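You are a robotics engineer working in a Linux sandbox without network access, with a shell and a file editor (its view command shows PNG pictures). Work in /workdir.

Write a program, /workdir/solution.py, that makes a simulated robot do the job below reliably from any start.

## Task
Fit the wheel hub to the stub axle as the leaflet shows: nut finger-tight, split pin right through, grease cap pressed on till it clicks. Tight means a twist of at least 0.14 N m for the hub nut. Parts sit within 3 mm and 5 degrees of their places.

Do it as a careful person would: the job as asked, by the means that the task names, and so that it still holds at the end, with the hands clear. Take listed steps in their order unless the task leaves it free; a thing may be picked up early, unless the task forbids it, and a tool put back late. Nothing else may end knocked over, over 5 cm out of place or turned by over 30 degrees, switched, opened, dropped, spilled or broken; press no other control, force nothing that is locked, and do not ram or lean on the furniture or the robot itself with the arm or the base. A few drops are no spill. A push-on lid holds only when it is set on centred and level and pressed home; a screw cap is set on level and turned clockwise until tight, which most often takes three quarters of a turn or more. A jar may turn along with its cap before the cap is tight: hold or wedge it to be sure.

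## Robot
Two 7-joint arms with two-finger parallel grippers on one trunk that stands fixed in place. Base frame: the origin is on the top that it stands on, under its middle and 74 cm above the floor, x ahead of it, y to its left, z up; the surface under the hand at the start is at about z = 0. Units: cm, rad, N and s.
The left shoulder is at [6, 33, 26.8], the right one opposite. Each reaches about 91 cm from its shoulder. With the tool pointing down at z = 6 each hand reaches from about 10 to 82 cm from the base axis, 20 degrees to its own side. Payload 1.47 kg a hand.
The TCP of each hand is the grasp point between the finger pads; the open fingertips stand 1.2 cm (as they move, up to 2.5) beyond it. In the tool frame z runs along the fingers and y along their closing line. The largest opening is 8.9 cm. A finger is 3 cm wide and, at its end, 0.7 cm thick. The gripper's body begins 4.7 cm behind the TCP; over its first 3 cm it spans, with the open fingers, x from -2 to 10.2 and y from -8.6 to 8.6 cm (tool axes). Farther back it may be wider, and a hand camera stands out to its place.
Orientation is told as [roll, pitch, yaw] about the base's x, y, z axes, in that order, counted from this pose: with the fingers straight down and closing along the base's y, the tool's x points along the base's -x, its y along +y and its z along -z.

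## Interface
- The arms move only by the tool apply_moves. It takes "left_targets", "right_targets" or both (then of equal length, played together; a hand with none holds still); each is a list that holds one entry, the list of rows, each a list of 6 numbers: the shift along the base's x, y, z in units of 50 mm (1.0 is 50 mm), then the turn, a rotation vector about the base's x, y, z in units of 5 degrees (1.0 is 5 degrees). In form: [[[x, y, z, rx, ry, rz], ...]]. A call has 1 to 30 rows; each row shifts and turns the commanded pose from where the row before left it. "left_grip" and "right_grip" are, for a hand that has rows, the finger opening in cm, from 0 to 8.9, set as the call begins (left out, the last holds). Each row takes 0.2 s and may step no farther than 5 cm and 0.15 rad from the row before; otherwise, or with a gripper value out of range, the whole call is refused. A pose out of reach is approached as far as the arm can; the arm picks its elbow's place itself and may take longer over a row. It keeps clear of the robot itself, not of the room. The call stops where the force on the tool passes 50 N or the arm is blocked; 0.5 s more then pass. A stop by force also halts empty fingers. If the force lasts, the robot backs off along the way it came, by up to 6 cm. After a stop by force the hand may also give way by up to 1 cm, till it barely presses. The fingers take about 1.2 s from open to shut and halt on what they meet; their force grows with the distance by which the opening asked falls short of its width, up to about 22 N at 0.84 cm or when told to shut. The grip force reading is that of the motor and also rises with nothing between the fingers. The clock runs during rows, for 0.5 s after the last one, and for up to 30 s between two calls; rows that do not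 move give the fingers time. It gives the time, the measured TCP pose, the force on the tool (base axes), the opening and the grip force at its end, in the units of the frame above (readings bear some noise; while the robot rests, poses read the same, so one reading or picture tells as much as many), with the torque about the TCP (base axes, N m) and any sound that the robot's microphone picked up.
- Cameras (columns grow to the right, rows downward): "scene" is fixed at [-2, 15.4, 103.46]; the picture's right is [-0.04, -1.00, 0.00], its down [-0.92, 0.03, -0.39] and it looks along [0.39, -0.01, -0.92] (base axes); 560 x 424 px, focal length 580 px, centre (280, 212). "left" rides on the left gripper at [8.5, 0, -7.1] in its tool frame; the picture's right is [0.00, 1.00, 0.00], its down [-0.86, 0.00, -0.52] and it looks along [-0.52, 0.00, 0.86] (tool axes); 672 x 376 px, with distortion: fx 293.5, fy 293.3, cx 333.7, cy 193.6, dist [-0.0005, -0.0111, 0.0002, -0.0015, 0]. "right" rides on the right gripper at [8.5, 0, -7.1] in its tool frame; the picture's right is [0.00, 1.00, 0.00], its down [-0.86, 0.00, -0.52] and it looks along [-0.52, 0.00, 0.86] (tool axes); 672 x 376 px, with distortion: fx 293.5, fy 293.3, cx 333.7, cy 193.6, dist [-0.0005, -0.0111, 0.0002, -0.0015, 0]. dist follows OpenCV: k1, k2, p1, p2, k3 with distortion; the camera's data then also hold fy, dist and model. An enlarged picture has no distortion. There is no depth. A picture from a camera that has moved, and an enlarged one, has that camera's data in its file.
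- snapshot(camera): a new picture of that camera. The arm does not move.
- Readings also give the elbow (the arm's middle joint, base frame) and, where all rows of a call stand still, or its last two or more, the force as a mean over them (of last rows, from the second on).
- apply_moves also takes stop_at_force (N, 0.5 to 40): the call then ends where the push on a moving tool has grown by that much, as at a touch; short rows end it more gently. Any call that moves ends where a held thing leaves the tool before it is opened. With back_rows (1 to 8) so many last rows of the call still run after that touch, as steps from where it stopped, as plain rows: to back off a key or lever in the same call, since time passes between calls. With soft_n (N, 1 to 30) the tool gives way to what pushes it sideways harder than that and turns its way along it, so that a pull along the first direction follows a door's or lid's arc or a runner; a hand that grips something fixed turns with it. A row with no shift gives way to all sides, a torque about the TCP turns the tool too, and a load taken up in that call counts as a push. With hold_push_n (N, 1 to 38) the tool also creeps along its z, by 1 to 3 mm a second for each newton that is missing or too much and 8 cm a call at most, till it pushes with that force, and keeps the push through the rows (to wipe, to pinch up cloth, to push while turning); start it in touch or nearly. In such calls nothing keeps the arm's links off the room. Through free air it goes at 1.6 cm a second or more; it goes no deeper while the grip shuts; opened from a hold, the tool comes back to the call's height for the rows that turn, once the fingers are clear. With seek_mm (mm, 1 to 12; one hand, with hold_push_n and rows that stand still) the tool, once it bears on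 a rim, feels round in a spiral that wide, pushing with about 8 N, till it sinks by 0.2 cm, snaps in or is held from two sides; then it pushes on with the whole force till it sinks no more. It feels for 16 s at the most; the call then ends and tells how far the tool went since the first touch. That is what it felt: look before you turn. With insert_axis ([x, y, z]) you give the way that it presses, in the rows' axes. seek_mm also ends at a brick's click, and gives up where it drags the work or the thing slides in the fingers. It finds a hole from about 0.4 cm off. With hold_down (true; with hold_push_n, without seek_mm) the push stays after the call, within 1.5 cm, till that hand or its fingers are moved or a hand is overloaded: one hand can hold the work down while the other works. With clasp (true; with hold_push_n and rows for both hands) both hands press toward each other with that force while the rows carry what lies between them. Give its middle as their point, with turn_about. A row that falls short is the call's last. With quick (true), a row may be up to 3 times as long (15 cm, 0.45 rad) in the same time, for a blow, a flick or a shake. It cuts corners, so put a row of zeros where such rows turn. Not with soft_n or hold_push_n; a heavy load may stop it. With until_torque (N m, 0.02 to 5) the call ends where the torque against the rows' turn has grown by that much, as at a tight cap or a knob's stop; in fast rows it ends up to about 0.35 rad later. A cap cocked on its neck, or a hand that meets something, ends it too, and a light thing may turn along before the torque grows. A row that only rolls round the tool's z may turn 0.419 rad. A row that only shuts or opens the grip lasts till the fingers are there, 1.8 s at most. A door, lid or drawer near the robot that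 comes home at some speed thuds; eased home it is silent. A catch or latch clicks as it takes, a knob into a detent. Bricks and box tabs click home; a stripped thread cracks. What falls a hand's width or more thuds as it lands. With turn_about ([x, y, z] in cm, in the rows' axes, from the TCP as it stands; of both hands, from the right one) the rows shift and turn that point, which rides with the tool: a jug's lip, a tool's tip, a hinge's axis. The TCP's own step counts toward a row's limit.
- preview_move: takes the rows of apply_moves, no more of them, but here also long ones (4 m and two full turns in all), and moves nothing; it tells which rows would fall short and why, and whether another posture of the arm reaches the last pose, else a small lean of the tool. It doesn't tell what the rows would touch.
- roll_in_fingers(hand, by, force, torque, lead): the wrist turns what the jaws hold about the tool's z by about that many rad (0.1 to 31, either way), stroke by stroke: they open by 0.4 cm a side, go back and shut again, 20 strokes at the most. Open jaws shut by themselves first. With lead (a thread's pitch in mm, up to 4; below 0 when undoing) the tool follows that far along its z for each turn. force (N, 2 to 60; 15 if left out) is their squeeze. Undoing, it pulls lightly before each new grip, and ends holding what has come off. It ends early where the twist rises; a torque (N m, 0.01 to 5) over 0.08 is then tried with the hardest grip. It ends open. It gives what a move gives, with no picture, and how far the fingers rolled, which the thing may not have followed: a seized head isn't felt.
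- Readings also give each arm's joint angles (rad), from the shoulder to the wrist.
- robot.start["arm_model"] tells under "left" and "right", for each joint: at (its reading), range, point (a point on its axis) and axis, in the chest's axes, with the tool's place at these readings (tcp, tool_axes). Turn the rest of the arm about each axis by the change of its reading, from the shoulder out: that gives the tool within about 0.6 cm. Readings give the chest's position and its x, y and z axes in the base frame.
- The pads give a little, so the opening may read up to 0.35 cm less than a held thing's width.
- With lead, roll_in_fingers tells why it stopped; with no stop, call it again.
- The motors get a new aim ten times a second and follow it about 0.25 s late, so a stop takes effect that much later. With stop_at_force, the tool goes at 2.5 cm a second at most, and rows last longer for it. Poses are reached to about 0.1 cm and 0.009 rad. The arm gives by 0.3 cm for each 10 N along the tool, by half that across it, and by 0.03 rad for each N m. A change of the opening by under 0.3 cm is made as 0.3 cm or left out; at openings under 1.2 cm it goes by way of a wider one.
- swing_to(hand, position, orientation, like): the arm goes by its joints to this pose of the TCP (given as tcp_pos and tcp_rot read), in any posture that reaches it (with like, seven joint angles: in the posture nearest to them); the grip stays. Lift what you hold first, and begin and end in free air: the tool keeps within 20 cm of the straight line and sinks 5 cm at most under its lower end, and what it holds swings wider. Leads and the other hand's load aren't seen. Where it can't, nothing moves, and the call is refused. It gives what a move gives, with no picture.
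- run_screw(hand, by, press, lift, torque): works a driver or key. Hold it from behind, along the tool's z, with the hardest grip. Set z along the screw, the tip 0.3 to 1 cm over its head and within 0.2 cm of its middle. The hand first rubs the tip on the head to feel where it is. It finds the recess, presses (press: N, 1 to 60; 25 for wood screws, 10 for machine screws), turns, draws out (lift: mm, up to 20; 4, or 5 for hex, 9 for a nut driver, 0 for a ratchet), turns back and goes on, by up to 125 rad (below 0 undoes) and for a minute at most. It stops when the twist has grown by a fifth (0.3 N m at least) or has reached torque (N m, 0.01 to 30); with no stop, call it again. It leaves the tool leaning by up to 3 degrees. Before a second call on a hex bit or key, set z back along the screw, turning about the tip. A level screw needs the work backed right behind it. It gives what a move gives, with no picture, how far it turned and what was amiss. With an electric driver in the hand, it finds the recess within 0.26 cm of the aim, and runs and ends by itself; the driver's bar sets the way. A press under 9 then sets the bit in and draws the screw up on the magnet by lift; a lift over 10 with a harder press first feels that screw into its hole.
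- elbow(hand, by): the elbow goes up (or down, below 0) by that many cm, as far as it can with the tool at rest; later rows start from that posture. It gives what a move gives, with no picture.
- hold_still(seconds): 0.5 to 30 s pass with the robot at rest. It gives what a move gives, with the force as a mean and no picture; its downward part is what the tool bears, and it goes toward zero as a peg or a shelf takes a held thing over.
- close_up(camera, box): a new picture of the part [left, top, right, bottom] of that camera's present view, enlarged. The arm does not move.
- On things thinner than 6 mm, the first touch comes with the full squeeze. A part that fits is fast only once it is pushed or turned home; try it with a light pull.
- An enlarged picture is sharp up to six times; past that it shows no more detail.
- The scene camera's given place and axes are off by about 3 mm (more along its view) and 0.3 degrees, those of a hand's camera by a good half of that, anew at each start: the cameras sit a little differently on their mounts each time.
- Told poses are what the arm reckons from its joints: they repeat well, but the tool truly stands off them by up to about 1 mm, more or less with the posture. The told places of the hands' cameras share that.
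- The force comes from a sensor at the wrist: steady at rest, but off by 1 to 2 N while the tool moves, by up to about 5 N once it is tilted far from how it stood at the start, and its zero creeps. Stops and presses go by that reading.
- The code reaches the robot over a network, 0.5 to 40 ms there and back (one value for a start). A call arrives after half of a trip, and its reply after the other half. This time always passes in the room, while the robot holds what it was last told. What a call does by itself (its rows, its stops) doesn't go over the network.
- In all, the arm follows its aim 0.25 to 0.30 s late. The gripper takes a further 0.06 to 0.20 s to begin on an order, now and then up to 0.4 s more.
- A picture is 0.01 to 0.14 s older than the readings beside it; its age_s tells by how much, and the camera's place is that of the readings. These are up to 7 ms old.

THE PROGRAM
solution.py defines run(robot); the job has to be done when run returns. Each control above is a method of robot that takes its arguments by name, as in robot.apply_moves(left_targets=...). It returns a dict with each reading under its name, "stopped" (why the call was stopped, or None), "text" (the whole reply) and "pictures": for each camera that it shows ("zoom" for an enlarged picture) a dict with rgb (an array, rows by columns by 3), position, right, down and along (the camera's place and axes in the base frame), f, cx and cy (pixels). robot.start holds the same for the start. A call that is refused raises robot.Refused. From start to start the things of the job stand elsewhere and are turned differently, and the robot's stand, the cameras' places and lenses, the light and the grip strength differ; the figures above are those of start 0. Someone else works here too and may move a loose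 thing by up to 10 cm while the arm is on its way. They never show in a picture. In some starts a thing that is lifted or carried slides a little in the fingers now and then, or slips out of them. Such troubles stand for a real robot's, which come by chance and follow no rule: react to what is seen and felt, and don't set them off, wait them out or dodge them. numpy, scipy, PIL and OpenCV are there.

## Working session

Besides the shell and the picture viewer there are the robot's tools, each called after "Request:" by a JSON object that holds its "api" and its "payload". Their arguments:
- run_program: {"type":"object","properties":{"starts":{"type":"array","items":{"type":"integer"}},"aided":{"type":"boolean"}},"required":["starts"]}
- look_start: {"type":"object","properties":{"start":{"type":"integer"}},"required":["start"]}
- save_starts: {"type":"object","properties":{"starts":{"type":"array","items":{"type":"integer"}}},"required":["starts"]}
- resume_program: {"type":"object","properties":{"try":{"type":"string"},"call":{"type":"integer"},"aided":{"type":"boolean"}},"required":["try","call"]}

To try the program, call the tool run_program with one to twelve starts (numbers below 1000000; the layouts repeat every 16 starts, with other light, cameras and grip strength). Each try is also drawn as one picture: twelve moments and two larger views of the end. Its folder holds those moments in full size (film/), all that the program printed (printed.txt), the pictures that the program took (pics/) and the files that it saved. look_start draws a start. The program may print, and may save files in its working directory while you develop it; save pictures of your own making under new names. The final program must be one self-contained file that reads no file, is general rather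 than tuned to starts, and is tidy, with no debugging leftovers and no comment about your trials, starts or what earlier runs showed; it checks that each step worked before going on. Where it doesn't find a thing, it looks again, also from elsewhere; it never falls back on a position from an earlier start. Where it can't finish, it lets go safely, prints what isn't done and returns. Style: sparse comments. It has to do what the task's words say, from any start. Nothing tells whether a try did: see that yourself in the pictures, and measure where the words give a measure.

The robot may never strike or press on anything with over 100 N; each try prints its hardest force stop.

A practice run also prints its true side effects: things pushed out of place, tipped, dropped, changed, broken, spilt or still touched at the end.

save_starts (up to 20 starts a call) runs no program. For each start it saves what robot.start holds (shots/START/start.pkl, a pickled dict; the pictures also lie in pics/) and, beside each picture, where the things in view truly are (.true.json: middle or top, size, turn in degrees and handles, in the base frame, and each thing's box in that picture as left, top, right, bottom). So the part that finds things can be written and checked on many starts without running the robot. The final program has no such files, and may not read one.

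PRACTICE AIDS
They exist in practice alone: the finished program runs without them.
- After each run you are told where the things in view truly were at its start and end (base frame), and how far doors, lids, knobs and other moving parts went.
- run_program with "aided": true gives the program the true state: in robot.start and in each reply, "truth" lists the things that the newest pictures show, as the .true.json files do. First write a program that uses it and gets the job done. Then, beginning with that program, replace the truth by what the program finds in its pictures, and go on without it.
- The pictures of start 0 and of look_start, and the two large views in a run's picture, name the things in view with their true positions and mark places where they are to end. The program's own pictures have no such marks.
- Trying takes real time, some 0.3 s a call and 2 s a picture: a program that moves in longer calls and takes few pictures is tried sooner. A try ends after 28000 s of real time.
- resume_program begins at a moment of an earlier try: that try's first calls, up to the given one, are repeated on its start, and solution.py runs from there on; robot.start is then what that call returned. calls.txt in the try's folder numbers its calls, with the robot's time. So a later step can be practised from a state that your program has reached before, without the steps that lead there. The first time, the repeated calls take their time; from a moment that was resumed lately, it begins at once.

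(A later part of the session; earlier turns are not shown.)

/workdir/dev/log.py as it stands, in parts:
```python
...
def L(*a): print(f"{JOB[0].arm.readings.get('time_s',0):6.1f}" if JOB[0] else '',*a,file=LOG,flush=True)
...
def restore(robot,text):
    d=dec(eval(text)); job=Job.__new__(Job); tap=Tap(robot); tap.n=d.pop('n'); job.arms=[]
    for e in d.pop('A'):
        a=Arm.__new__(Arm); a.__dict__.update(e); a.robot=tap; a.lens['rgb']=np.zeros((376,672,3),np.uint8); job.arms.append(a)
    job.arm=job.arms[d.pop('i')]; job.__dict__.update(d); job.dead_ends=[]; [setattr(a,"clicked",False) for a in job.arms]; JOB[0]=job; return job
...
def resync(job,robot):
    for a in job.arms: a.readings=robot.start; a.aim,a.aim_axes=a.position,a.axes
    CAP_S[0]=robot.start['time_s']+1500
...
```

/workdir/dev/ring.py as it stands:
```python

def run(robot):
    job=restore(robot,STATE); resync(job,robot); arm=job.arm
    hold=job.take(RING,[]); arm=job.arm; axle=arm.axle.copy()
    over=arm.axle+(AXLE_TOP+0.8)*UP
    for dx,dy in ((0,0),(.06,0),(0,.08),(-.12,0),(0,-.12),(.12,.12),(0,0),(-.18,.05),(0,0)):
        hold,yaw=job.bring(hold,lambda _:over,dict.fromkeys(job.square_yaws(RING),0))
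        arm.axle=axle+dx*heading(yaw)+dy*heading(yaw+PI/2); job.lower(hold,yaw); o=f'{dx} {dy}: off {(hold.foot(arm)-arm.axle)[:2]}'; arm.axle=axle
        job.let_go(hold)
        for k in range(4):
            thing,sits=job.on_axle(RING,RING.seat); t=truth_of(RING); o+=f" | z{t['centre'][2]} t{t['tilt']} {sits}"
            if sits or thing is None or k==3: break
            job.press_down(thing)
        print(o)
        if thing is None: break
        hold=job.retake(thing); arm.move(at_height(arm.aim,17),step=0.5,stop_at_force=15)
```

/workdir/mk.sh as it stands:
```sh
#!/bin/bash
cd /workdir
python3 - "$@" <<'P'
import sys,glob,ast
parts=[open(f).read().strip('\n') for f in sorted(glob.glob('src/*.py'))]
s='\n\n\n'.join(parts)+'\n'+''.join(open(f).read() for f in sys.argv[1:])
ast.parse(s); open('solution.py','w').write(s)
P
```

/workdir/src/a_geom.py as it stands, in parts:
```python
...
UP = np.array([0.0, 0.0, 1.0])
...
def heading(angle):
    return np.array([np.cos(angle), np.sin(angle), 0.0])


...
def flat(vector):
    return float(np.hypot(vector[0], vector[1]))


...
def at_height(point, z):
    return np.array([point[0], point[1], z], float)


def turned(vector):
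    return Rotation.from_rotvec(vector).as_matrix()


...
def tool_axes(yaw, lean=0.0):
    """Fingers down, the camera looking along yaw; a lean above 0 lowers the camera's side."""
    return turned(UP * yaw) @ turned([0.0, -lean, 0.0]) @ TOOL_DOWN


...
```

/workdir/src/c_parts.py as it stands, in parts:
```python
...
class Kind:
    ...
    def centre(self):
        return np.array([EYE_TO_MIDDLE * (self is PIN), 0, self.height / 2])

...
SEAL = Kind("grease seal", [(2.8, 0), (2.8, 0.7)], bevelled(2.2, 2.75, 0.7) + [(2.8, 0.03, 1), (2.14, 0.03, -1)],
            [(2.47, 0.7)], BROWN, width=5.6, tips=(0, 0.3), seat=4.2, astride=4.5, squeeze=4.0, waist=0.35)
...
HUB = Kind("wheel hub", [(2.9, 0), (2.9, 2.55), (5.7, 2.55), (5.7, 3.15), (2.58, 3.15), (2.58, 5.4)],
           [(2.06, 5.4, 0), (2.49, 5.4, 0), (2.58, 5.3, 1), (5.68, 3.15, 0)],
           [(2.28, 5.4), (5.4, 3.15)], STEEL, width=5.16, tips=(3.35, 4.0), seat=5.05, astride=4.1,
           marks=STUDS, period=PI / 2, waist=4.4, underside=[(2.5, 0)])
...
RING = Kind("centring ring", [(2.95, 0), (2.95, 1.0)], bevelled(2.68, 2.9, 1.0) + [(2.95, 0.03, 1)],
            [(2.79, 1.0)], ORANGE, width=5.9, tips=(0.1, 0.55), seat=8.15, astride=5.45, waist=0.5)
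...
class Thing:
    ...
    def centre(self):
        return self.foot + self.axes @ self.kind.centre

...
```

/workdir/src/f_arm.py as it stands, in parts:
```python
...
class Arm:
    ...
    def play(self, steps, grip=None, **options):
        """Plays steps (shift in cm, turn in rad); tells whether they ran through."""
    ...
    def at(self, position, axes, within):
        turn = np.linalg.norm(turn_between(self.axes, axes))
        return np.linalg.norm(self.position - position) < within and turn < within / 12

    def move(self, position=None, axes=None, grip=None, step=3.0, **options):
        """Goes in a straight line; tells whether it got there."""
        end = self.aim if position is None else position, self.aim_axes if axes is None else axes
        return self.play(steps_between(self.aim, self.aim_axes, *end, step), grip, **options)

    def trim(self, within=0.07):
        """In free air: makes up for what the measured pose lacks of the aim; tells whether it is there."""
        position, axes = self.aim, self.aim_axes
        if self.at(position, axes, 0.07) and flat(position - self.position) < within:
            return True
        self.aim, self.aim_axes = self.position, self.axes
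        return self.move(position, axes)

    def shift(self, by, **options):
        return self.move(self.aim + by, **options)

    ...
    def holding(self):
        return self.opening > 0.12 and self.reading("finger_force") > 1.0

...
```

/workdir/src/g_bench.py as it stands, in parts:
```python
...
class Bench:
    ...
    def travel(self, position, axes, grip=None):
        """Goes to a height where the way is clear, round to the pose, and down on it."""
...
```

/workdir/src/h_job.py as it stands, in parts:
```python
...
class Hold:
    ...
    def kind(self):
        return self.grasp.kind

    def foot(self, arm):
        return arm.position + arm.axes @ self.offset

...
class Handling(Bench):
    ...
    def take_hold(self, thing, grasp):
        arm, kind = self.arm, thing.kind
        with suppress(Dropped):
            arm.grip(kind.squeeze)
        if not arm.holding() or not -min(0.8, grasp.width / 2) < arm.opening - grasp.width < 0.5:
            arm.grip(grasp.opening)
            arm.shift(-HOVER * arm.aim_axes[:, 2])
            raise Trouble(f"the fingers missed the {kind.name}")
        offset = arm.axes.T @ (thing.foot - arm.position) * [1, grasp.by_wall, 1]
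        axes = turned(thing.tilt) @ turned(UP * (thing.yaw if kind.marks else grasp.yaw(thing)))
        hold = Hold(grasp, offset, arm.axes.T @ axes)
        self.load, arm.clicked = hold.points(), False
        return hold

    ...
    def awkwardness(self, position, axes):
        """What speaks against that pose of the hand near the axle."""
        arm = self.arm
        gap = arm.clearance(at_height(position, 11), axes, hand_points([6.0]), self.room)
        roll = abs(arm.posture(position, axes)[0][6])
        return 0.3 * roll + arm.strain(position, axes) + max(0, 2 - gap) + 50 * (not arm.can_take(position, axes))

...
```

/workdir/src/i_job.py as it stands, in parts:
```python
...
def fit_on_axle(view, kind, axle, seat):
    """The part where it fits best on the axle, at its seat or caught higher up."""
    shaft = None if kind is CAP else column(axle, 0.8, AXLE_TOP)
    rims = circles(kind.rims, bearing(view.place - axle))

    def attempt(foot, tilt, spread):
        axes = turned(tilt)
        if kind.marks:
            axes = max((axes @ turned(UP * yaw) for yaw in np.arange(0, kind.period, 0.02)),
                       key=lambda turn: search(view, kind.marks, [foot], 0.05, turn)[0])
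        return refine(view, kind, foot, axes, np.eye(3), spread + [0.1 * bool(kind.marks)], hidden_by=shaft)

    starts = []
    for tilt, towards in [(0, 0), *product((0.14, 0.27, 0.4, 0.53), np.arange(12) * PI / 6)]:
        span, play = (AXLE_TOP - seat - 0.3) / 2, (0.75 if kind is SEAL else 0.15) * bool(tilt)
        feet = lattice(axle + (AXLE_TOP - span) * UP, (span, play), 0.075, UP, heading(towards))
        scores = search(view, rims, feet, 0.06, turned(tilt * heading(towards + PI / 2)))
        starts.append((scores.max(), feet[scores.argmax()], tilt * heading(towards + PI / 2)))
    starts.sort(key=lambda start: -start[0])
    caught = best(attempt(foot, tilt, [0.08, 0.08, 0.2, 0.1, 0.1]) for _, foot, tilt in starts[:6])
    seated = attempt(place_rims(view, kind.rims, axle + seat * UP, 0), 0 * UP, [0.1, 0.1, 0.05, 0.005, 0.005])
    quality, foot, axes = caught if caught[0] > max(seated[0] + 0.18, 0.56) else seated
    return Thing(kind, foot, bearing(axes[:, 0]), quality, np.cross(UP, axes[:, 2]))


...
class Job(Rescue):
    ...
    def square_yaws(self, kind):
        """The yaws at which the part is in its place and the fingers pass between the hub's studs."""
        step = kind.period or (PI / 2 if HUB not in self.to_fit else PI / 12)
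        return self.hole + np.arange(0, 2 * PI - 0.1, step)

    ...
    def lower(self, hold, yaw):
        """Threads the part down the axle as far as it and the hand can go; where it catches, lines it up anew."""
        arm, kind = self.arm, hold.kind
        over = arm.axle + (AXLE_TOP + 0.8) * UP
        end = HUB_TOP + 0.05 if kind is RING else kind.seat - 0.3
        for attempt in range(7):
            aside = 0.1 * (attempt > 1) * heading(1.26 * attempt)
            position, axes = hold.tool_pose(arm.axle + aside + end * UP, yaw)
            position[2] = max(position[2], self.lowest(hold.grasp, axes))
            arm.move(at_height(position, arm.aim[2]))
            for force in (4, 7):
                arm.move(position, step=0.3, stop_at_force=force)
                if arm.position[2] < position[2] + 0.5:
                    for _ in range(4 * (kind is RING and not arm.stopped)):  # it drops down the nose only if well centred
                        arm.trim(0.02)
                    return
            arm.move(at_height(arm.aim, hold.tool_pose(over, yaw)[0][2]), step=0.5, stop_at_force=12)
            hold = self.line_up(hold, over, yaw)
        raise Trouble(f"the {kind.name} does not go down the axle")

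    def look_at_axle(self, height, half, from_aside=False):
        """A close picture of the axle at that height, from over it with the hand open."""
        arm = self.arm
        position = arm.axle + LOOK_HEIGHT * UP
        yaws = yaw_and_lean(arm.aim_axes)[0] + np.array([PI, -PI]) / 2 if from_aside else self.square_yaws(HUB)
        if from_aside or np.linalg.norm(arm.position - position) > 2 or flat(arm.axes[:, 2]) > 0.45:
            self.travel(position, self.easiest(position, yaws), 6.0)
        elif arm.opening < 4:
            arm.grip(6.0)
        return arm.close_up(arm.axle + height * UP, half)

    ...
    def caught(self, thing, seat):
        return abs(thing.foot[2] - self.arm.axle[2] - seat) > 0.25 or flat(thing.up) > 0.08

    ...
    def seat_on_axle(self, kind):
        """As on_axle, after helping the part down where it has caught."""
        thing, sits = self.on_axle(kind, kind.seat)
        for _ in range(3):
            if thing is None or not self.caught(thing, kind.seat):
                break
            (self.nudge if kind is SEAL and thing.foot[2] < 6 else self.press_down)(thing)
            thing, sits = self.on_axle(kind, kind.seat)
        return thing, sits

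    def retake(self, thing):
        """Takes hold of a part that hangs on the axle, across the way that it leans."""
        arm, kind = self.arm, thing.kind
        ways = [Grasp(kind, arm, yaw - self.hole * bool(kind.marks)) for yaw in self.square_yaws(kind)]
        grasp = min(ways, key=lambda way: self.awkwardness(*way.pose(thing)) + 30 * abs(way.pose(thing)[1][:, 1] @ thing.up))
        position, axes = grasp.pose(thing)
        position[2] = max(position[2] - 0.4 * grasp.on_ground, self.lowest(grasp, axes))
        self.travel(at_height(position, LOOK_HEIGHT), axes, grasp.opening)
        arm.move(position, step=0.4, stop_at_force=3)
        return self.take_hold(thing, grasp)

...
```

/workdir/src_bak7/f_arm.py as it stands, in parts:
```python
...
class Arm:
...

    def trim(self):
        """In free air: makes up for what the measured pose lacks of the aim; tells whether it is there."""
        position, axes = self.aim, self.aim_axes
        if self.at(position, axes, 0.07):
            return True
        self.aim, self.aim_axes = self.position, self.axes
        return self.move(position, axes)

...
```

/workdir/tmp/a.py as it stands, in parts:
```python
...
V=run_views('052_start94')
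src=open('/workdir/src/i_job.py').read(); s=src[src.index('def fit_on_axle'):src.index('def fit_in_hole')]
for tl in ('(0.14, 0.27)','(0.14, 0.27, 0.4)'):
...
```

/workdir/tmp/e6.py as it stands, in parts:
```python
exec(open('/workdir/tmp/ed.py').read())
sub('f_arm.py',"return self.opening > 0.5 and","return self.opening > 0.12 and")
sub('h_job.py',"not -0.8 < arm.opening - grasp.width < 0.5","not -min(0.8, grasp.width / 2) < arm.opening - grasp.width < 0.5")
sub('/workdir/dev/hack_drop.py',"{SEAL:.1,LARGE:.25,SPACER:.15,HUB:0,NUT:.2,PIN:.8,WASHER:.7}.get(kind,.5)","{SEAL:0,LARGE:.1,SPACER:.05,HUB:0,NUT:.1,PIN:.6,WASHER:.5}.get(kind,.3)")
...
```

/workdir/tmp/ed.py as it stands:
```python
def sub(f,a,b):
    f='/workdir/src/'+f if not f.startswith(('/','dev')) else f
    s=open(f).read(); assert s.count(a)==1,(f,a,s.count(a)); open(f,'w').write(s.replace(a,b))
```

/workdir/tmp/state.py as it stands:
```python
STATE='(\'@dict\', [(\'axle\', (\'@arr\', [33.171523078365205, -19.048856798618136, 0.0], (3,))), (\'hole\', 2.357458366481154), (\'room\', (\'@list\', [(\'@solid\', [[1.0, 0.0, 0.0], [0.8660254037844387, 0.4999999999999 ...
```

```bash
cd /workdir && dev/lg 060_start113 0 2000 200 | head -90; sed -n 395,425p runs/060_start113/calls.txt | tr '\n' ';'
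```

```text
 607.4 plan_grasp -> <right turn 170 lean 0 shift 0> 
 612.3 approach -> <centring ring [39.4 -38.23 0.04] -0.0 q0.91> <right turn 170 lean 0 shift 0> #386 TRUE [39.3,-38.3,0.5] z[0.0,1.0] yaw -68.0 tilt 0
 621.5 pick -> <hold [-0.05 -0. 2.27] pitch 0.0 yaw 0.2> p[39.42 -38.23 9.37] F[0.1 -0.3 0.2] Mz0.02 o5.92 g27.0
 625.8 measure_hold -> <hold [-0.07 -0.02 2.32] pitch -0.1 yaw 0.2> #395 A0.78[33.14 -19.09 13.77]t0 B0.81[33.13 -19.1 13.75]t0 o5.92 g26.5 was [-0.05 -0. 2.27] TRUE [33.2,-19.2,14.3] z[13.7,14.8] yaw
 633.7 lower foot [0.06 -0.03 10.55] p[33.29 -19.03 12.84] F[0.2 -0.3 0.1] Mz0.02 o5.92 g27.1
 636.3 axle_in -> [33.2 -19.04 -0.03] from [33.17 -19.05 -0.03]
 636.3 on_axle -> <centring ring [33.17 -19.06 8.13] -0.0 q0.58> True #405 A0.47[33.16 -19.07 8.46]t4 B0.58[33.17 -19.06 8.13]t0 TRUE [33.2,-19.1,8.6] z[8.1,9.1] yaw -14.0 tilt 0
 646.6 retake -> <hold [0. -0. 2.36] pitch 0.1 yaw -0.2> p[33.2 -19.09 10.49] F[0.2 -0.1 0.3] Mz0.02 o5.92 g27.4
 652.4 measure_hold -> <hold [0. -0.01 2.39] pitch -0.2 yaw -0.2> #415 A0.77[33.11 -19.09 13.81]t0 B0.77[33.11 -19.1 13.8]t0 o5.92 g27.6 was [0. -0. 2.36] TRUE [33.1,-19.2,14.3] z[13.8,14.8] yaw -14.0
 661.0 lower foot [-0.07 -0.03 10.51] p[33.1 -19.13 12.88] F[0.2 -0.3 0.1] Mz0.02 o5.92 g27.1
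 663.5 axle_in -> [33.2 -19.01 -0.03] from [33.17 -19.05 -0.03]
 663.5 on_axle -> <centring ring [33.16 -19.04 9.66] -0.2 q0.87 t9> False #426 A0.87[33.16 -19.04 9.66]t9 B0.54[33.26 -19.1 9.39]t7 TRUE [33.1,-19.2,10.2] z[9.0,11.3] yaw -15.0 tilt 9
 675.2 press_down #431
 675.2 axle_in -> [33.23 -19.06 -0.03] from [33.17 -19.05 -0.03]
 675.2 on_axle -> <centring ring [33.16 -19.1 8.13] 0.0 q0.50> True #432 A0.35[33.2 -19.15 9.03]t9 B0.50[33.16 -19.1 8.13]t0 TRUE [33.2,-19.1,8.6] z[8.1,9.1] yaw -14.0 tilt 0
 687.0 retake -> <hold [0.01 0. 2.33] pitch 0.1 yaw 0.2> p[33.13 -19.09 10.46] F[0.2 -0.1 0.3] Mz0.01 o5.92 g27.4
 692.0 measure_hold -> <hold [0.03 -0.02 2.38] pitch -0.1 yaw 0.2> #440 A0.80[33.18 -19.03 13.73]t0 B0.82[33.17 -19.04 13.71]t0 o5.92 g27.5 was [0.01 0. 2.33] TRUE [33.2,-19.1,14.2] z[13.7,14.7] yaw -
 699.8 lower foot [-0.03 -0.04 10.5] p[33.2 -19.17 12.86] F[0.1 -0.1 0.3] Mz0.01 o5.92 g26.9
 702.4 axle_in -> [33.18 -19.02 -0.03] from [33.17 -19.05 -0.03]
 702.4 on_axle -> <centring ring [33.15 -19.02 8.13] -0.0 q0.59> True #450 A0.48[33.14 -19.06 8.42]t18 B0.59[33.15 -19.02 8.13]t0 TRUE [33.2,-19.1,8.6] z[8.1,9.1] yaw -14.0 tilt 0
 712.7 retake -> <hold [-0.01 -0. 2.27] pitch 0.4 yaw -0.1> p[33.19 -19.06 10.4] F[0.4 -0.1 0.5] Mz0.03 o5.92 g28.0
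 717.7 measure_hold -> <hold [-0.05 -0.02 2.32] pitch 0.0 yaw -0.1> #459 A0.78[33.12 -19.08 13.67]t1 B0.79[33.11 -19.09 13.66]t1 o5.92 g27.5 was [-0.01 -0. 2.27] TRUE [33.1,-19.1,14.2] z[13.6,14.7] ya
 723.2 lower foot [0.02 0.02 10.5] p[33.31 -18.93 12.79] F[0.3 -0.2 0.4] Mz0.0 o5.92 g27.5
 726.0 axle_in -> [33.19 -19.03 -0.03] from [33.17 -19.05 -0.03]
 726.0 on_axle -> <centring ring [33.15 -19.05 9.8] -0.5 q0.90 t13> False #466 A0.84[33.15 -19.08 9.79]t14 B0.90[33.15 -19.05 9.8]t13 TRUE [33.3,-19.1,10.3] z[8.9,11.6] yaw -15.0 tilt 13
 733.4 #470 [33.19,-19.08,13.53] F [-0.6,-0.9,0.7] ['st 9: touch']
 737.1 press_down #471
 737.1 axle_in -> [33.19 -19.05 -0.03] from [33.17 -19.05 -0.03]
 737.1 on_axle -> <centring ring [33.13 -19.11 9.76] -0.3 q0.87 t11> False #472 A0.87[33.13 -19.11 9.76]t11 B0.85[33.12 -19.11 9.75]t11 TRUE [33.2,-19.1,10.2] z[9.0,11.5] yaw -15.0 tilt 11
 744.9 press_down #476
 744.9 axle_in -> [33.21 -19.03 -0.03] from [33.17 -19.05 -0.03]
 744.9 on_axle -> <centring ring [33.2 -19.08 8.14] 0.0 q0.51> True #477 A0.31[33.06 -18.94 9.01]t8 B0.58[33.1 -18.95 8.87]t16 TRUE [33.2,-19.1,8.6] z[8.1,9.1] yaw -14.0 tilt 0
 758.2 retake -> <hold [0.03 -0. 2.33] pitch -0.4 yaw -0.1> p[33.19 -19.09 10.47] F[0.5 -0.1 0.6] Mz0.02 o5.92 g26.9
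 764.0 measure_hold -> <hold [0.03 -0.02 2.37] pitch -0.6 yaw -0.1> #488 A0.74[33.19 -19.06 13.67]t0 B0.78[33.18 -19.08 13.65]t0 o5.92 g27.0 was [0.03 -0. 2.33] TRUE [33.2,-19.1,14.2] z[13.7,14.7] yaw
 772.6 lower foot [0.01 -0.06 10.46] p[33.11 -19.03 12.8] F[0.4 -0.1 0.3] Mz0.0 o5.92 g26.9
 775.2 axle_in -> [33.19 -19.05 -0.03] from [33.17 -19.05 -0.03]
 775.2 on_axle -> <centring ring [33.17 -19.09 9.69] 0.1 q0.91 t8> False #499 A0.90[33.16 -19.09 9.68]t8 B0.91[33.17 -19.09 9.69]t8 TRUE [33.1,-19.1,10.2] z[9.1,11.2] yaw -14.0 tilt 8
 785.1 press_down #505
 785.1 axle_in -> [33.21 -19.03 -0.03] from [33.17 -19.05 -0.03]
 785.1 on_axle -> <centring ring [33.18 -19.04 8.12] -0.0 q0.57> True #506 A0.47[33.16 -19.06 8.49]t5 B0.57[33.18 -19.04 8.12]t0 TRUE [33.2,-19.1,8.6] z[8.1,9.1] yaw -13.0 tilt 0
 795.5 retake -> <hold [-0.01 -0. 2.29] pitch 0.3 yaw -0.1> p[33.19 -19.04 10.41] F[0.2 -0.2 0.7] Mz0.01 o5.92 g26.6
 801.2 measure_hold -> <hold [-0.04 -0.01 2.33] pitch -0.0 yaw -0.1> #516 A0.80[33.21 -19.01 13.78]t0 B0.79[33.2 -19.02 13.76]t0 o5.92 g27.5 was [-0.01 -0. 2.29] TRUE [33.2,-19.1,14.3] z[13.7,14.8] ya
 808.9 lower foot [-0.02 -0.09 10.49] p[33.18 -19.3 12.8] F[0.3 -0.2 0.3] Mz0.01 o5.92 g27.2
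 811.7 axle_in -> [33.2 -19.04 -0.03] from [33.17 -19.05 -0.03]
 811.7 on_axle -> <centring ring [33.14 -19.08 10.25] 0.0 q0.62 t22> False #526 A0.28[33.18 -18.92 10.39]t30 B0.62[33.14 -19.08 10.25]t22 TRUE [33.1,-19.4,10.3] z[8.7,12.0] yaw -13.0 tilt 22
 824.1 press_down #531
 824.1 axle_in -> [33.21 -19.06 -0.03] from [33.17 -19.05 -0.03]
 824.1 on_axle -> <centring ring [33.19 -19.26 9.94] -0.0 q0.63 t21> False #532 A0.55[33.13 -19.2 9.37]t21 B0.63[33.19 -19.26 9.94]t22 TRUE [33.1,-19.5,10.3] z[8.6,12.0] yaw -14.0 tilt 24
 832.1 #537 [33.22,-18.91,13.69] F [-0.1,1.2,2.4] ['st 12: touch']
 836.5 press_down #538
 836.5 axle_in -> [33.2 -19.03 -0.03] from [33.17 -19.05 -0.03]
 836.5 on_axle -> <centring ring [33.11 -19.23 10.04] 0.1 q0.87 t13> False #539 A0.87[33.1 -19.24 10.04]t13 B0.87[33.11 -19.23 10.04]t13 TRUE [33.1,-19.4,10.5] z[9.3,11.7] yaw -13.0 tilt 13
 848.4 press_down #544
 848.4 axle_in -> [33.24 -19.02 -0.03] from [33.17 -19.05 -0.03]
 848.4 on_axle -> <centring ring [33.21 -19.22 9.89] -0.0 q0.67 t21> False #545 A0.57[33.17 -19.17 9.33]t21 B0.67[33.21 -19.22 9.89]t22 TRUE [33.1,-19.5,10.3] z[8.6,12.0] yaw -13.0 tilt 24
 856.4 retake -> <hold [-0.01 0. 2.47] pitch 15.9 yaw 2.0> p[33.26 -19.19 12.36] F[1.7 0.9 3.] Mz0.0 o5.15 g27.3
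 856.4 #549 [33.32,-19.14,13.63] F [1.1,0.2,0.5] ['st 3: the held thing left the tool']
395 625.9 s close_up;396 626.8 s apply_moves;397 627.6 s apply_moves;398 630.6 s apply_moves;399 631.4 s apply_moves;400 632.1 s apply_moves;401 632.9 s apply_moves;402 633.7 s apply_moves;403 634.7 s apply_moves;404 636.3 s apply_moves;405 636.3 s close_up;406 638.1 s apply_moves;407 638.9 s apply_moves;408 639.7 s apply_moves;409 644.7 s apply_moves;410 646.6 s apply_moves;411 650.0 s apply_moves;412 650.8 s apply_moves;413 651.6 s apply_moves;414 652.4 s apply_moves;415 652.4 s close_up;416 653.3 s apply_moves;417 654.1 s apply_moves;418 654.9 s apply_moves;419 657.9 s apply_moves;420 658.6 s apply_moves;421 659.4 s apply_moves;422 660.2 s apply_moves;423 661.0 s apply_moves;424 662.0 s apply_moves;425 663.5 s apply_moves;
```

```bash
cd /workdir && cat > dev/fine.py <<'E'

def run(robot):
    job=restore(robot,STATE); resync(job,robot); arm=job.arm
    np.set_printoptions(precision=2,suppress=True)
    yaws=sorted(job.square_yaws(RING),key=lambda y:job.awkwardness(arm.axle+17*UP,tool_axes(y)))
    for yaw in yaws[:2]:
        p=arm.axle+17*UP; job.travel(p+3*UP,tool_axes(yaw),5.9); arm.move(p,step=0.3); print('start',arm.position-p)
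        for k in range(3): arm.play([np.zeros(6)]); print(' rest',arm.position-p,end='')
        for d in ([1,0,0],[0,1,0]):
            o=f'\n{d}: '; c=0
            for s in [0.03]*6+[-0.03]*10+[0.03]*4:
                c+=s; arm.shift(s*np.array(d)); e=arm.position-p; o+=f'{c:.2f}>({e[0]:.2f},{e[1]:.2f}) '
            print(o)
E
dev/rs 055_start113 centringring dev/fine.py
```

```text
runs/055_start113/state_centringring.txt call 382
```

Request:
{"api": "resume_program", "payload": {"try": "055_start113", "call": 382, "aided": true}}

```text
start 113: the program ran to its end; ended at 691 s after 94 calls; force stops 0; side effects: none; picture: runs/061_start113/film.png
truly, at the start (base frame, cm): large taper bearing middle [25.4, 5.6, 0.8], turned 139.0 degrees; black bearing spacer middle [26.6, -24.0, 1.1], turned -148.0 degrees; wheel hub middle [28.7, -8.5, 2.7], turned -29.0 degrees; small taper bearing middle [19.6, -29.3, 0.7], turned 65.0 degrees; thrust washer middle [55.1, -36.1, 1.5], turned -13.0 degrees; slotted nut lock middle [45.3, -50.9, 0.9], turned 125.0 degrees; split pin middle [61.2, -37.5, 1.5], turned -13.0 degrees; orange centring ring middle [39.3, -38.3, 0.5], turned -68.0 degrees; hub nut middle [35.3, -49.0, 0.5], turned 42.0 degrees; grease cap middle [42.5, -13.0, 1.9], turned -44.0 degrees; ribbed parts rest middle [58.3, -36.8, 0.7], turned -13.0 degrees; leaflet middle [56.7, -4.3, 13.3], turned -43.0 degrees
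truly, at the end (base frame, cm): black bearing spacer middle [33.2, -19.1, 7.6], turned 16.0 degrees; wheel hub middle [33.2, -19.1, 7.8], turned 46.0 degrees; small taper bearing middle [33.2, -19.1, 9.5], turned 120.0 degrees; thrust washer middle [33.2, -19.1, 10.4], turned 36.0 degrees; slotted nut lock middle [33.2, -19.2, 11.9], turned -165.0 degrees; split pin middle [33.2, -19.1, 12.2], turned -45.0 degrees; orange centring ring middle [39.3, -38.3, 0.5], turned -68.0 degrees; hub nut middle [33.2, -19.1, 11.2], turned 105.0 degrees; grease cap middle [42.5, -13.0, 1.9], turned -44.0 degrees; leaflet middle [56.7, -4.3, 13.3], turned -43.0 degrees; ribbed parts rest middle [58.4, -36.8, 0.7], turned -13.0 degrees
start [-0.03  0.02  0.04]
 rest [-0.04  0.02  0.04] rest [-0.03  0.02  0.04] rest [-0.03  0.02  0.04]
[1, 0, 0]: 0.03>(-0.03,0.02) 0.06>(-0.03,0.02) 0.09>(0.15,-0.00) 0.12>(0.13,-0.00) 0.15>(0.13,-0.00) 0.18>(0.14,-0.00) 0.15>(0.13,-0.00) 0.12>(0.14,-0.00) 0.09>(0.14,-0.00) 0.06>(0.14,-0.00) 0.03>(-0.04,0.01) 0.00>(-0.02,0.01) -0.03>(-0.03,0.01) -0.06>(-0.03,0.01) -0.09>(-0.11,-0.03) -0.12>(-0.11,-0.03) -0.09>(-0.11,-0.03) -0.06>(-0.11,-0.03) -0.03>(-0.01,0.03) 0.00>(-0.02,0.03) 

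[0, 1, 0]: 0.03>(-0.02,0.03) 0.06>(-0.02,0.03) 0.09>(-0.02,0.03) 0.12>(0.01,0.16) 0.15>(0.01,0.15) 0.18>(0.01,0.15) 0.15>(0.01,0.15) 0.12>(0.01,0.15) 0.09>(0.01,0.15) 0.06>(-0.02,-0.00) 0.03>(-0.02,0.01) 0.00>(-0.02,0.01) -0.03>(-0.02,0.01) -0.06>(0.03,-0.06) -0.09>(0.03,-0.05) -0.12>(0.03,-0.05) -0.09>(0.03,-0.05) -0.06>(0.03,-0.05) -0.03>(0.03,-0.05) 0.00>(-0.03,0.03) 
start [-0.03 -0.03 -0.01]
 rest [-0.01 -0.02  0.02] rest [-0.01 -0.02  0.02] rest [-0.01 -0.02  0.02]
[1, 0, 0]: 0.03>(0.03,0.04) 0.06>(0.03,0.04) 0.09>(0.03,0.04) 0.12>(0.10,-0.05) 0.15>(0.11,-0.04) 0.18>(0.19,0.02) 0.15>(0.18,0.02) 0.12>(0.10,-0.05) 0.09>(0.11,-0.05) 0.06>(0.05,0.04) 0.03>(0.06,0.03) 0.00>(0.06,0.03) -0.03>(-0.02,-0.03) -0.06>(-0.01,-0.03) -0.09>(-0.01,-0.03) -0.12>(-0.08,0.06) -0.09>(-0.07,0.05) -0.06>(-0.07,0.05) -0.03>(-0.02,-0.03) 0.00>(-0.03,-0.03) 

[0, 1, 0]: 0.03>(-0.02,-0.03) 0.06>(0.04,0.05) 0.09>(-0.01,0.10) 0.12>(-0.00,0.10) 0.15>(-0.00,0.10) 0.18>(-0.00,0.09) 0.15>(-0.00,0.10) 0.12>(-0.00,0.10) 0.09>(-0.00,0.10) 0.06>(-0.00,0.09) 0.03>(-0.00,0.09) 0.00>(0.07,0.04) -0.03>(-0.03,-0.04) -0.06>(-0.03,-0.04) -0.09>(-0.03,-0.04) -0.12>(0.04,-0.11) -0.09>(0.04,-0.11) -0.06>(-0.02,-0.02) -0.03>(-0.02,-0.03) 0.00>(-0.02,-0.03)
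```

```bash
cd /workdir && python3 - <<'E'
exec(open('tmp/ed.py').read())
sub('f_arm.py','def trim(self, within=0.07):','def trim(self):')
sub('f_arm.py','if self.at(position, axes, 0.07) and flat(position - self.position) < within:','if self.at(position, axes, 0.07):')
sub('i_job.py','''                    for _ in range(4 * (kind is RING and not arm.stopped)):  # it drops down the nose only if well centred
                        arm.trim(0.02)
                    return
''','''                    if kind is RING and not arm.stopped:
                        self.centre(hold, position, axes)
                    return
''')
sub('i_job.py','''    def look_at_axle(self''','''    def centre(self, hold, position, axes):
        """The joints go in small steps: tries aims round about, till the part hangs within a hair of where it should."""
        arm = self.arm
        for count in range(20):
            miss = at_height(position + axes @ hold.offset - hold.foot(arm), 0)
            if flat(miss) < 0.022 + 0.001 * count:
                break
            arm.aim = arm.aim - 0.3 * miss
            arm.move(position + 0.05 * (count % 3) * UP, turned(0.005 * heading(2.4 * count)) @ axes)

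    def look_at_axle(self''')
sub('i_job.py','position[2] - 0.4 * grasp.on_ground','position[2] - 0.4 * (grasp.on_ground or kind is RING)')
sub('h_job.py','''        if not arm.holding() or not -min(0.8, grasp.width / 2) < arm.opening - grasp.width < 0.5:''',
'''        least = 2 * HUB.profile[-1][0] + 0.3 if kind is RING else grasp.width - min(0.8, grasp.width / 2)
        if not (arm.holding() and least < arm.opening < grasp.width + 0.5):''')
sub('h_job.py','least = 2 * HUB.profile[-1][0] + 0.3 if','least = HUB.width + 0.3 if')
sub('/workdir/dev/ring.py','((0,0),(.06,0),(0,.08),(-.12,0),(0,-.12),(.12,.12),(0,0),(-.18,.05),(0,0))','((0,0),)*6+((.04,0),(-.04,0),(0,.04),(0,-.04),(.15,.15),(0,0),(-.15,.15),(0,0))')
sub('/workdir/dev/ring.py','arm.axle=axle+dx','t0=arm.readings["time_s"]; arm.axle=axle+dx')
sub('/workdir/dev/ring.py',"[:2]}'; arm","[:2]} {arm.readings[\"time_s\"]-t0:.0f}s'; arm")
E
dev/rs 055_start113 centringring dev/ring.py
```

```text
runs/055_start113/state_centringring.txt call 382
```

Request:
{"api": "resume_program", "payload": {"try": "055_start113", "call": 382, "aided": true}}

```text
start 113: the program ran to its end; ended at 1081 s after 354 calls; force stops 0; side effects: none; picture: runs/062_start113/film.png
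truly, at the start (base frame, cm): large taper bearing middle [25.4, 5.6, 0.8], turned 139.0 degrees; black bearing spacer middle [26.6, -24.0, 1.1], turned -148.0 degrees; wheel hub middle [28.7, -8.5, 2.7], turned -29.0 degrees; small taper bearing middle [19.6, -29.3, 0.7], turned 65.0 degrees; thrust washer middle [55.1, -36.1, 1.5], turned -13.0 degrees; slotted nut lock middle [45.3, -50.9, 0.9], turned 125.0 degrees; split pin middle [61.2, -37.5, 1.5], turned -13.0 degrees; orange centring ring middle [39.3, -38.3, 0.5], turned -68.0 degrees; hub nut middle [35.3, -49.0, 0.5], turned 42.0 degrees; grease cap middle [42.5, -13.0, 1.9], turned -44.0 degrees; ribbed parts rest middle [58.3, -36.8, 0.7], turned -13.0 degrees; leaflet middle [56.7, -4.3, 13.3], turned -43.0 degrees
truly, at the end (base frame, cm): black bearing spacer middle [33.2, -19.1, 7.6], turned 16.0 degrees; wheel hub middle [33.3, -19.2, 7.8], turned 46.0 degrees; small taper bearing middle [33.2, -19.1, 9.5], turned 119.0 degrees; thrust washer middle [33.2, -19.2, 10.4], turned 35.0 degrees; slotted nut lock middle [33.2, -19.2, 11.9], turned -165.0 degrees; split pin middle [33.1, -19.0, 12.2], turned -45.0 degrees; orange centring ring middle [33.7, -19.3, 10.5], turned -15.0 degrees; hub nut middle [33.2, -19.1, 11.2], turned 105.0 degrees; grease cap middle [42.5, -13.0, 1.9], turned -44.0 degrees; leaflet middle [56.7, -4.3, 13.3], turned -43.0 degrees; ribbed parts rest middle [58.4, -36.8, 0.7], turned -13.0 degrees
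0 0: off [0.02 0.01] 8s | z8.6 t0 True
0 0: off [-0.01  0.01] 11s | z8.6 t0 True
0 0: off [-0.  0.] 4s | z8.6 t0 True
0 0: off [-0. -0.] 16s | z8.6 t0 True
0 0: off [0.   0.03] 8s | z8.6 t0 True
0 0: off [-0.02  0.01] 5s | z8.6 t0 True
0.04 0: off [-0.02 -0.01] 4s | z8.6 t0 True
-0.04 0: off [0. 0.] 6s | z10.0 t7 False | z8.6 t0 True
0 0.04: off [0.   0.03] 12s | z10.0 t7 False | z8.6 t0 True
0 -0.04: off [-0.02 -0.01] 12s | z8.6 t0 True
0.15 0.15: off [ 0.01 -0.01] 12s | z10.4 t20 False | z10.3 t12 False | z8.6 t0 True
0 0: off [0.02 0.01] 4s | z8.6 t0 True
-0.15 0.15: off [-0.01  0.02] 13s | z10.4 t24 False | z10.5 t19 False | z10.5 t16 False | z10.5 t17 False
```

```bash
cd /workdir && python3 - <<'E'
exec(open('tmp/ed.py').read())
sub('i_job.py','(0.75 if kind is SEAL else 0.15)','(0.75 if kind in (SEAL, RING) else 0.15)')
sub('i_job.py','''            if thing is None or not self.caught(thing, kind.seat):
                break
''','''            if not (thing and self.caught(thing, kind.seat)) or kind is RING and flat(thing.centre - self.arm.axle) > 0.35:
                break
''')
E
cat > tmp/slips.py <<'E'
import glob,re,collections
tot=0
for f in sorted(glob.glob('/workdir/runs/0[45]*/log.txt')):
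    r=f.split('/')[-2]; L=open(f).read()
    if 'HACK' in L or 'state grease seal' not in L or int(r[:3])<42: continue
    tot+=1; kind=None; out=[]; t0=0; tr=[]
    for l in L.split('\n'):
        m=re.match(r'\s*([\d.]+) state (.*) #',l)
        if m: kind=m.group(2); t0=float(m.group(1)); tr=[]
        m=re.match(r'\s*([\d.]+) TROUBLE in (\w+) : (.*?) p\[(.*?)\]',l)
        if m: tr.append(m.group(2)+':'+m.group(3).split()[-1]+'@z'+m.group(4).split()[-1])
        m=re.match(r'\s*([\d.]+) fit .*========',l)
        if m and tr: out.append(f'{kind.split()[-1] if "bearing" not in kind else kind[:5]} {float(m.group(1))-t0:.0f}s {tr[:2]}{"+%d"%(len(tr)-2) if len(tr)>2 else ""}'); tr=[]
    if tr: out.append(f'UNFINISHED {kind} {tr[:3]}')
    if out: print(r,' | '.join(out))
print(tot)
E
python3 tmp/slips.py
```

```text
043_start48 large 70s ['pick:bearing@z9.31'] | UNFINISHED centring ring ['travel:way@z23.99', 'travel:way@z23.99', 'travel:way@z23.98']
043_start49 UNFINISHED grease seal ['travel:way@z23.99', 'travel:way@z23.99', 'travel:way@z23.98']
043_start50 UNFINISHED hub nut ['travel:way@z24.02', 'travel:way@z24.02', 'travel:way@z24.02']
043_start51 seal 194s ['travel:way@z23.99', 'travel:way@z24.02']+3 | UNFINISHED split pin ['pick:fingers@z9.4', 'pick:pin@z10.83', 'pick:pin@z10.98']
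043_start52 seal 64s ['pick:fingers@z2.57'] | UNFINISHED split pin ['slide_pin:pin@z21.6', 'approach:found@z32.99']
043_start54 hub 63s ['pick:hub@z12.69']
043_start55 beari 129s ['travel:way@z24.07', 'travel:way@z24.05']+4 | hub 58s ['travel:fingers@z21.2'] | small 48s ['pick:fingers@z8.56']
043_start56 beari 99s ['travel:way@z23.96', 'travel:way@z24.05']
043_start58 UNFINISHED nut lock ['travel:fingers@z19.45', 'lower:axle@z15.71', 'check_hold:be@z16.46']
043_start59 seal 62s ['pick:fingers@z2.56'] | small 170s ['pick:bearing@z13.01', 'pick:bearing@z9.48']+5 | nut 144s ['pick:fingers@z8.63'] | UNFINISHED split pin ['slide_pin:pin@z21.58', 'approach:found@z33.04']
044_start66 washer 137s ['travel:fingers@z19.47'] | UNFINISHED split pin ['pick:fingers@z10.75', 'pick:pin@z10.78', 'plan_grasp:pin@z27.01']
045_start70 UNFINISHED wheel hub ['plan_grasp:pin@z21.98']
045_start71 large 99s ['pick:bearing@z9.93', 'pick:bearing@z10.1']
045_start73 UNFINISHED wheel hub ['plan_grasp:pin@z19.']
045_start74 UNFINISHED wheel hub ['pick:lock@z9.66']
046_start75 UNFINISHED grease seal ['pick:fingers@z2.51']
046_start77 UNFINISHED grease seal ['pick:fingers@z2.69']
046_start78 UNFINISHED grease seal ['pick:seal@z9.61']
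046_start79 UNFINISHED grease seal ['pick:seal@z9.6']
049_start84 UNFINISHED grease seal ['pick:seal@z9.66', 'lower:fingers@z14.28', 'track_down:found@z32.96']
053_start100 seal 161s ['pick:fingers@z10.', 'travel:fingers@z18.94'] | washer 68s ['travel:fingers@z19.46'] | pin 216s ['travel:fingers@z18.87', 'travel:fingers@z19.12']
053_start101 hub 101s ['pick:fingers@z12.34'] | lock 399s ['pick:fingers@z9.6', 'travel:fingers@z19.47']
053_start102 hub 110s ['pick:fingers@z12.69'] | washer 236s ['pick:fingers@z11.03', 'travel:fingers@z19.45']+1 | ring 54s ['approach:seen@z9.2']
053_start103 large 133s ['pick:bearing@z9.94', 'pick:bearing@z10.01']
053_start104 large 100s ['travel:fingers@z20.75'] | hub 105s ['pick:fingers@z12.77']
053_start105 nut 175s ['pick:nut@z9.77'] | ring 126s ['slide_on:place@z18.96']
053_start107 large 81s ['pick:bearing@z9.35']
053_start108 ring 64s ['pick:ring@z9.76'] | cap 81s ['pick:fingers@z11.02']
053_start109 seal 137s ['pick:seal@z9.62']
053_start111 washer 711s ['pick:fingers@z10.96', 'travel:fingers@z19.39']+2
055_start112 large 277s ['travel:fingers@z20.55'] | pin 124s ['check_hold:be@z17.76']
055_start113 seal 151s ['pick:seal@z10.07']
055_start115 cap 107s ['pick:fingers@z10.24']
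055_start116 lock 49s ['slide_on:place@z19.04']
39
```

```bash
cd /workdir && ./mk.sh && python3 -m pyflakes solution.py 2>/dev/null; awk 'length>125' solution.py; ./mk.sh dev/log.py
```

```text
            quality *= np.interp(abs(axes[2, 2]), [0.4, 0.8], [0.7, 1])  # with its eye on edge it looks like any straight rim
```

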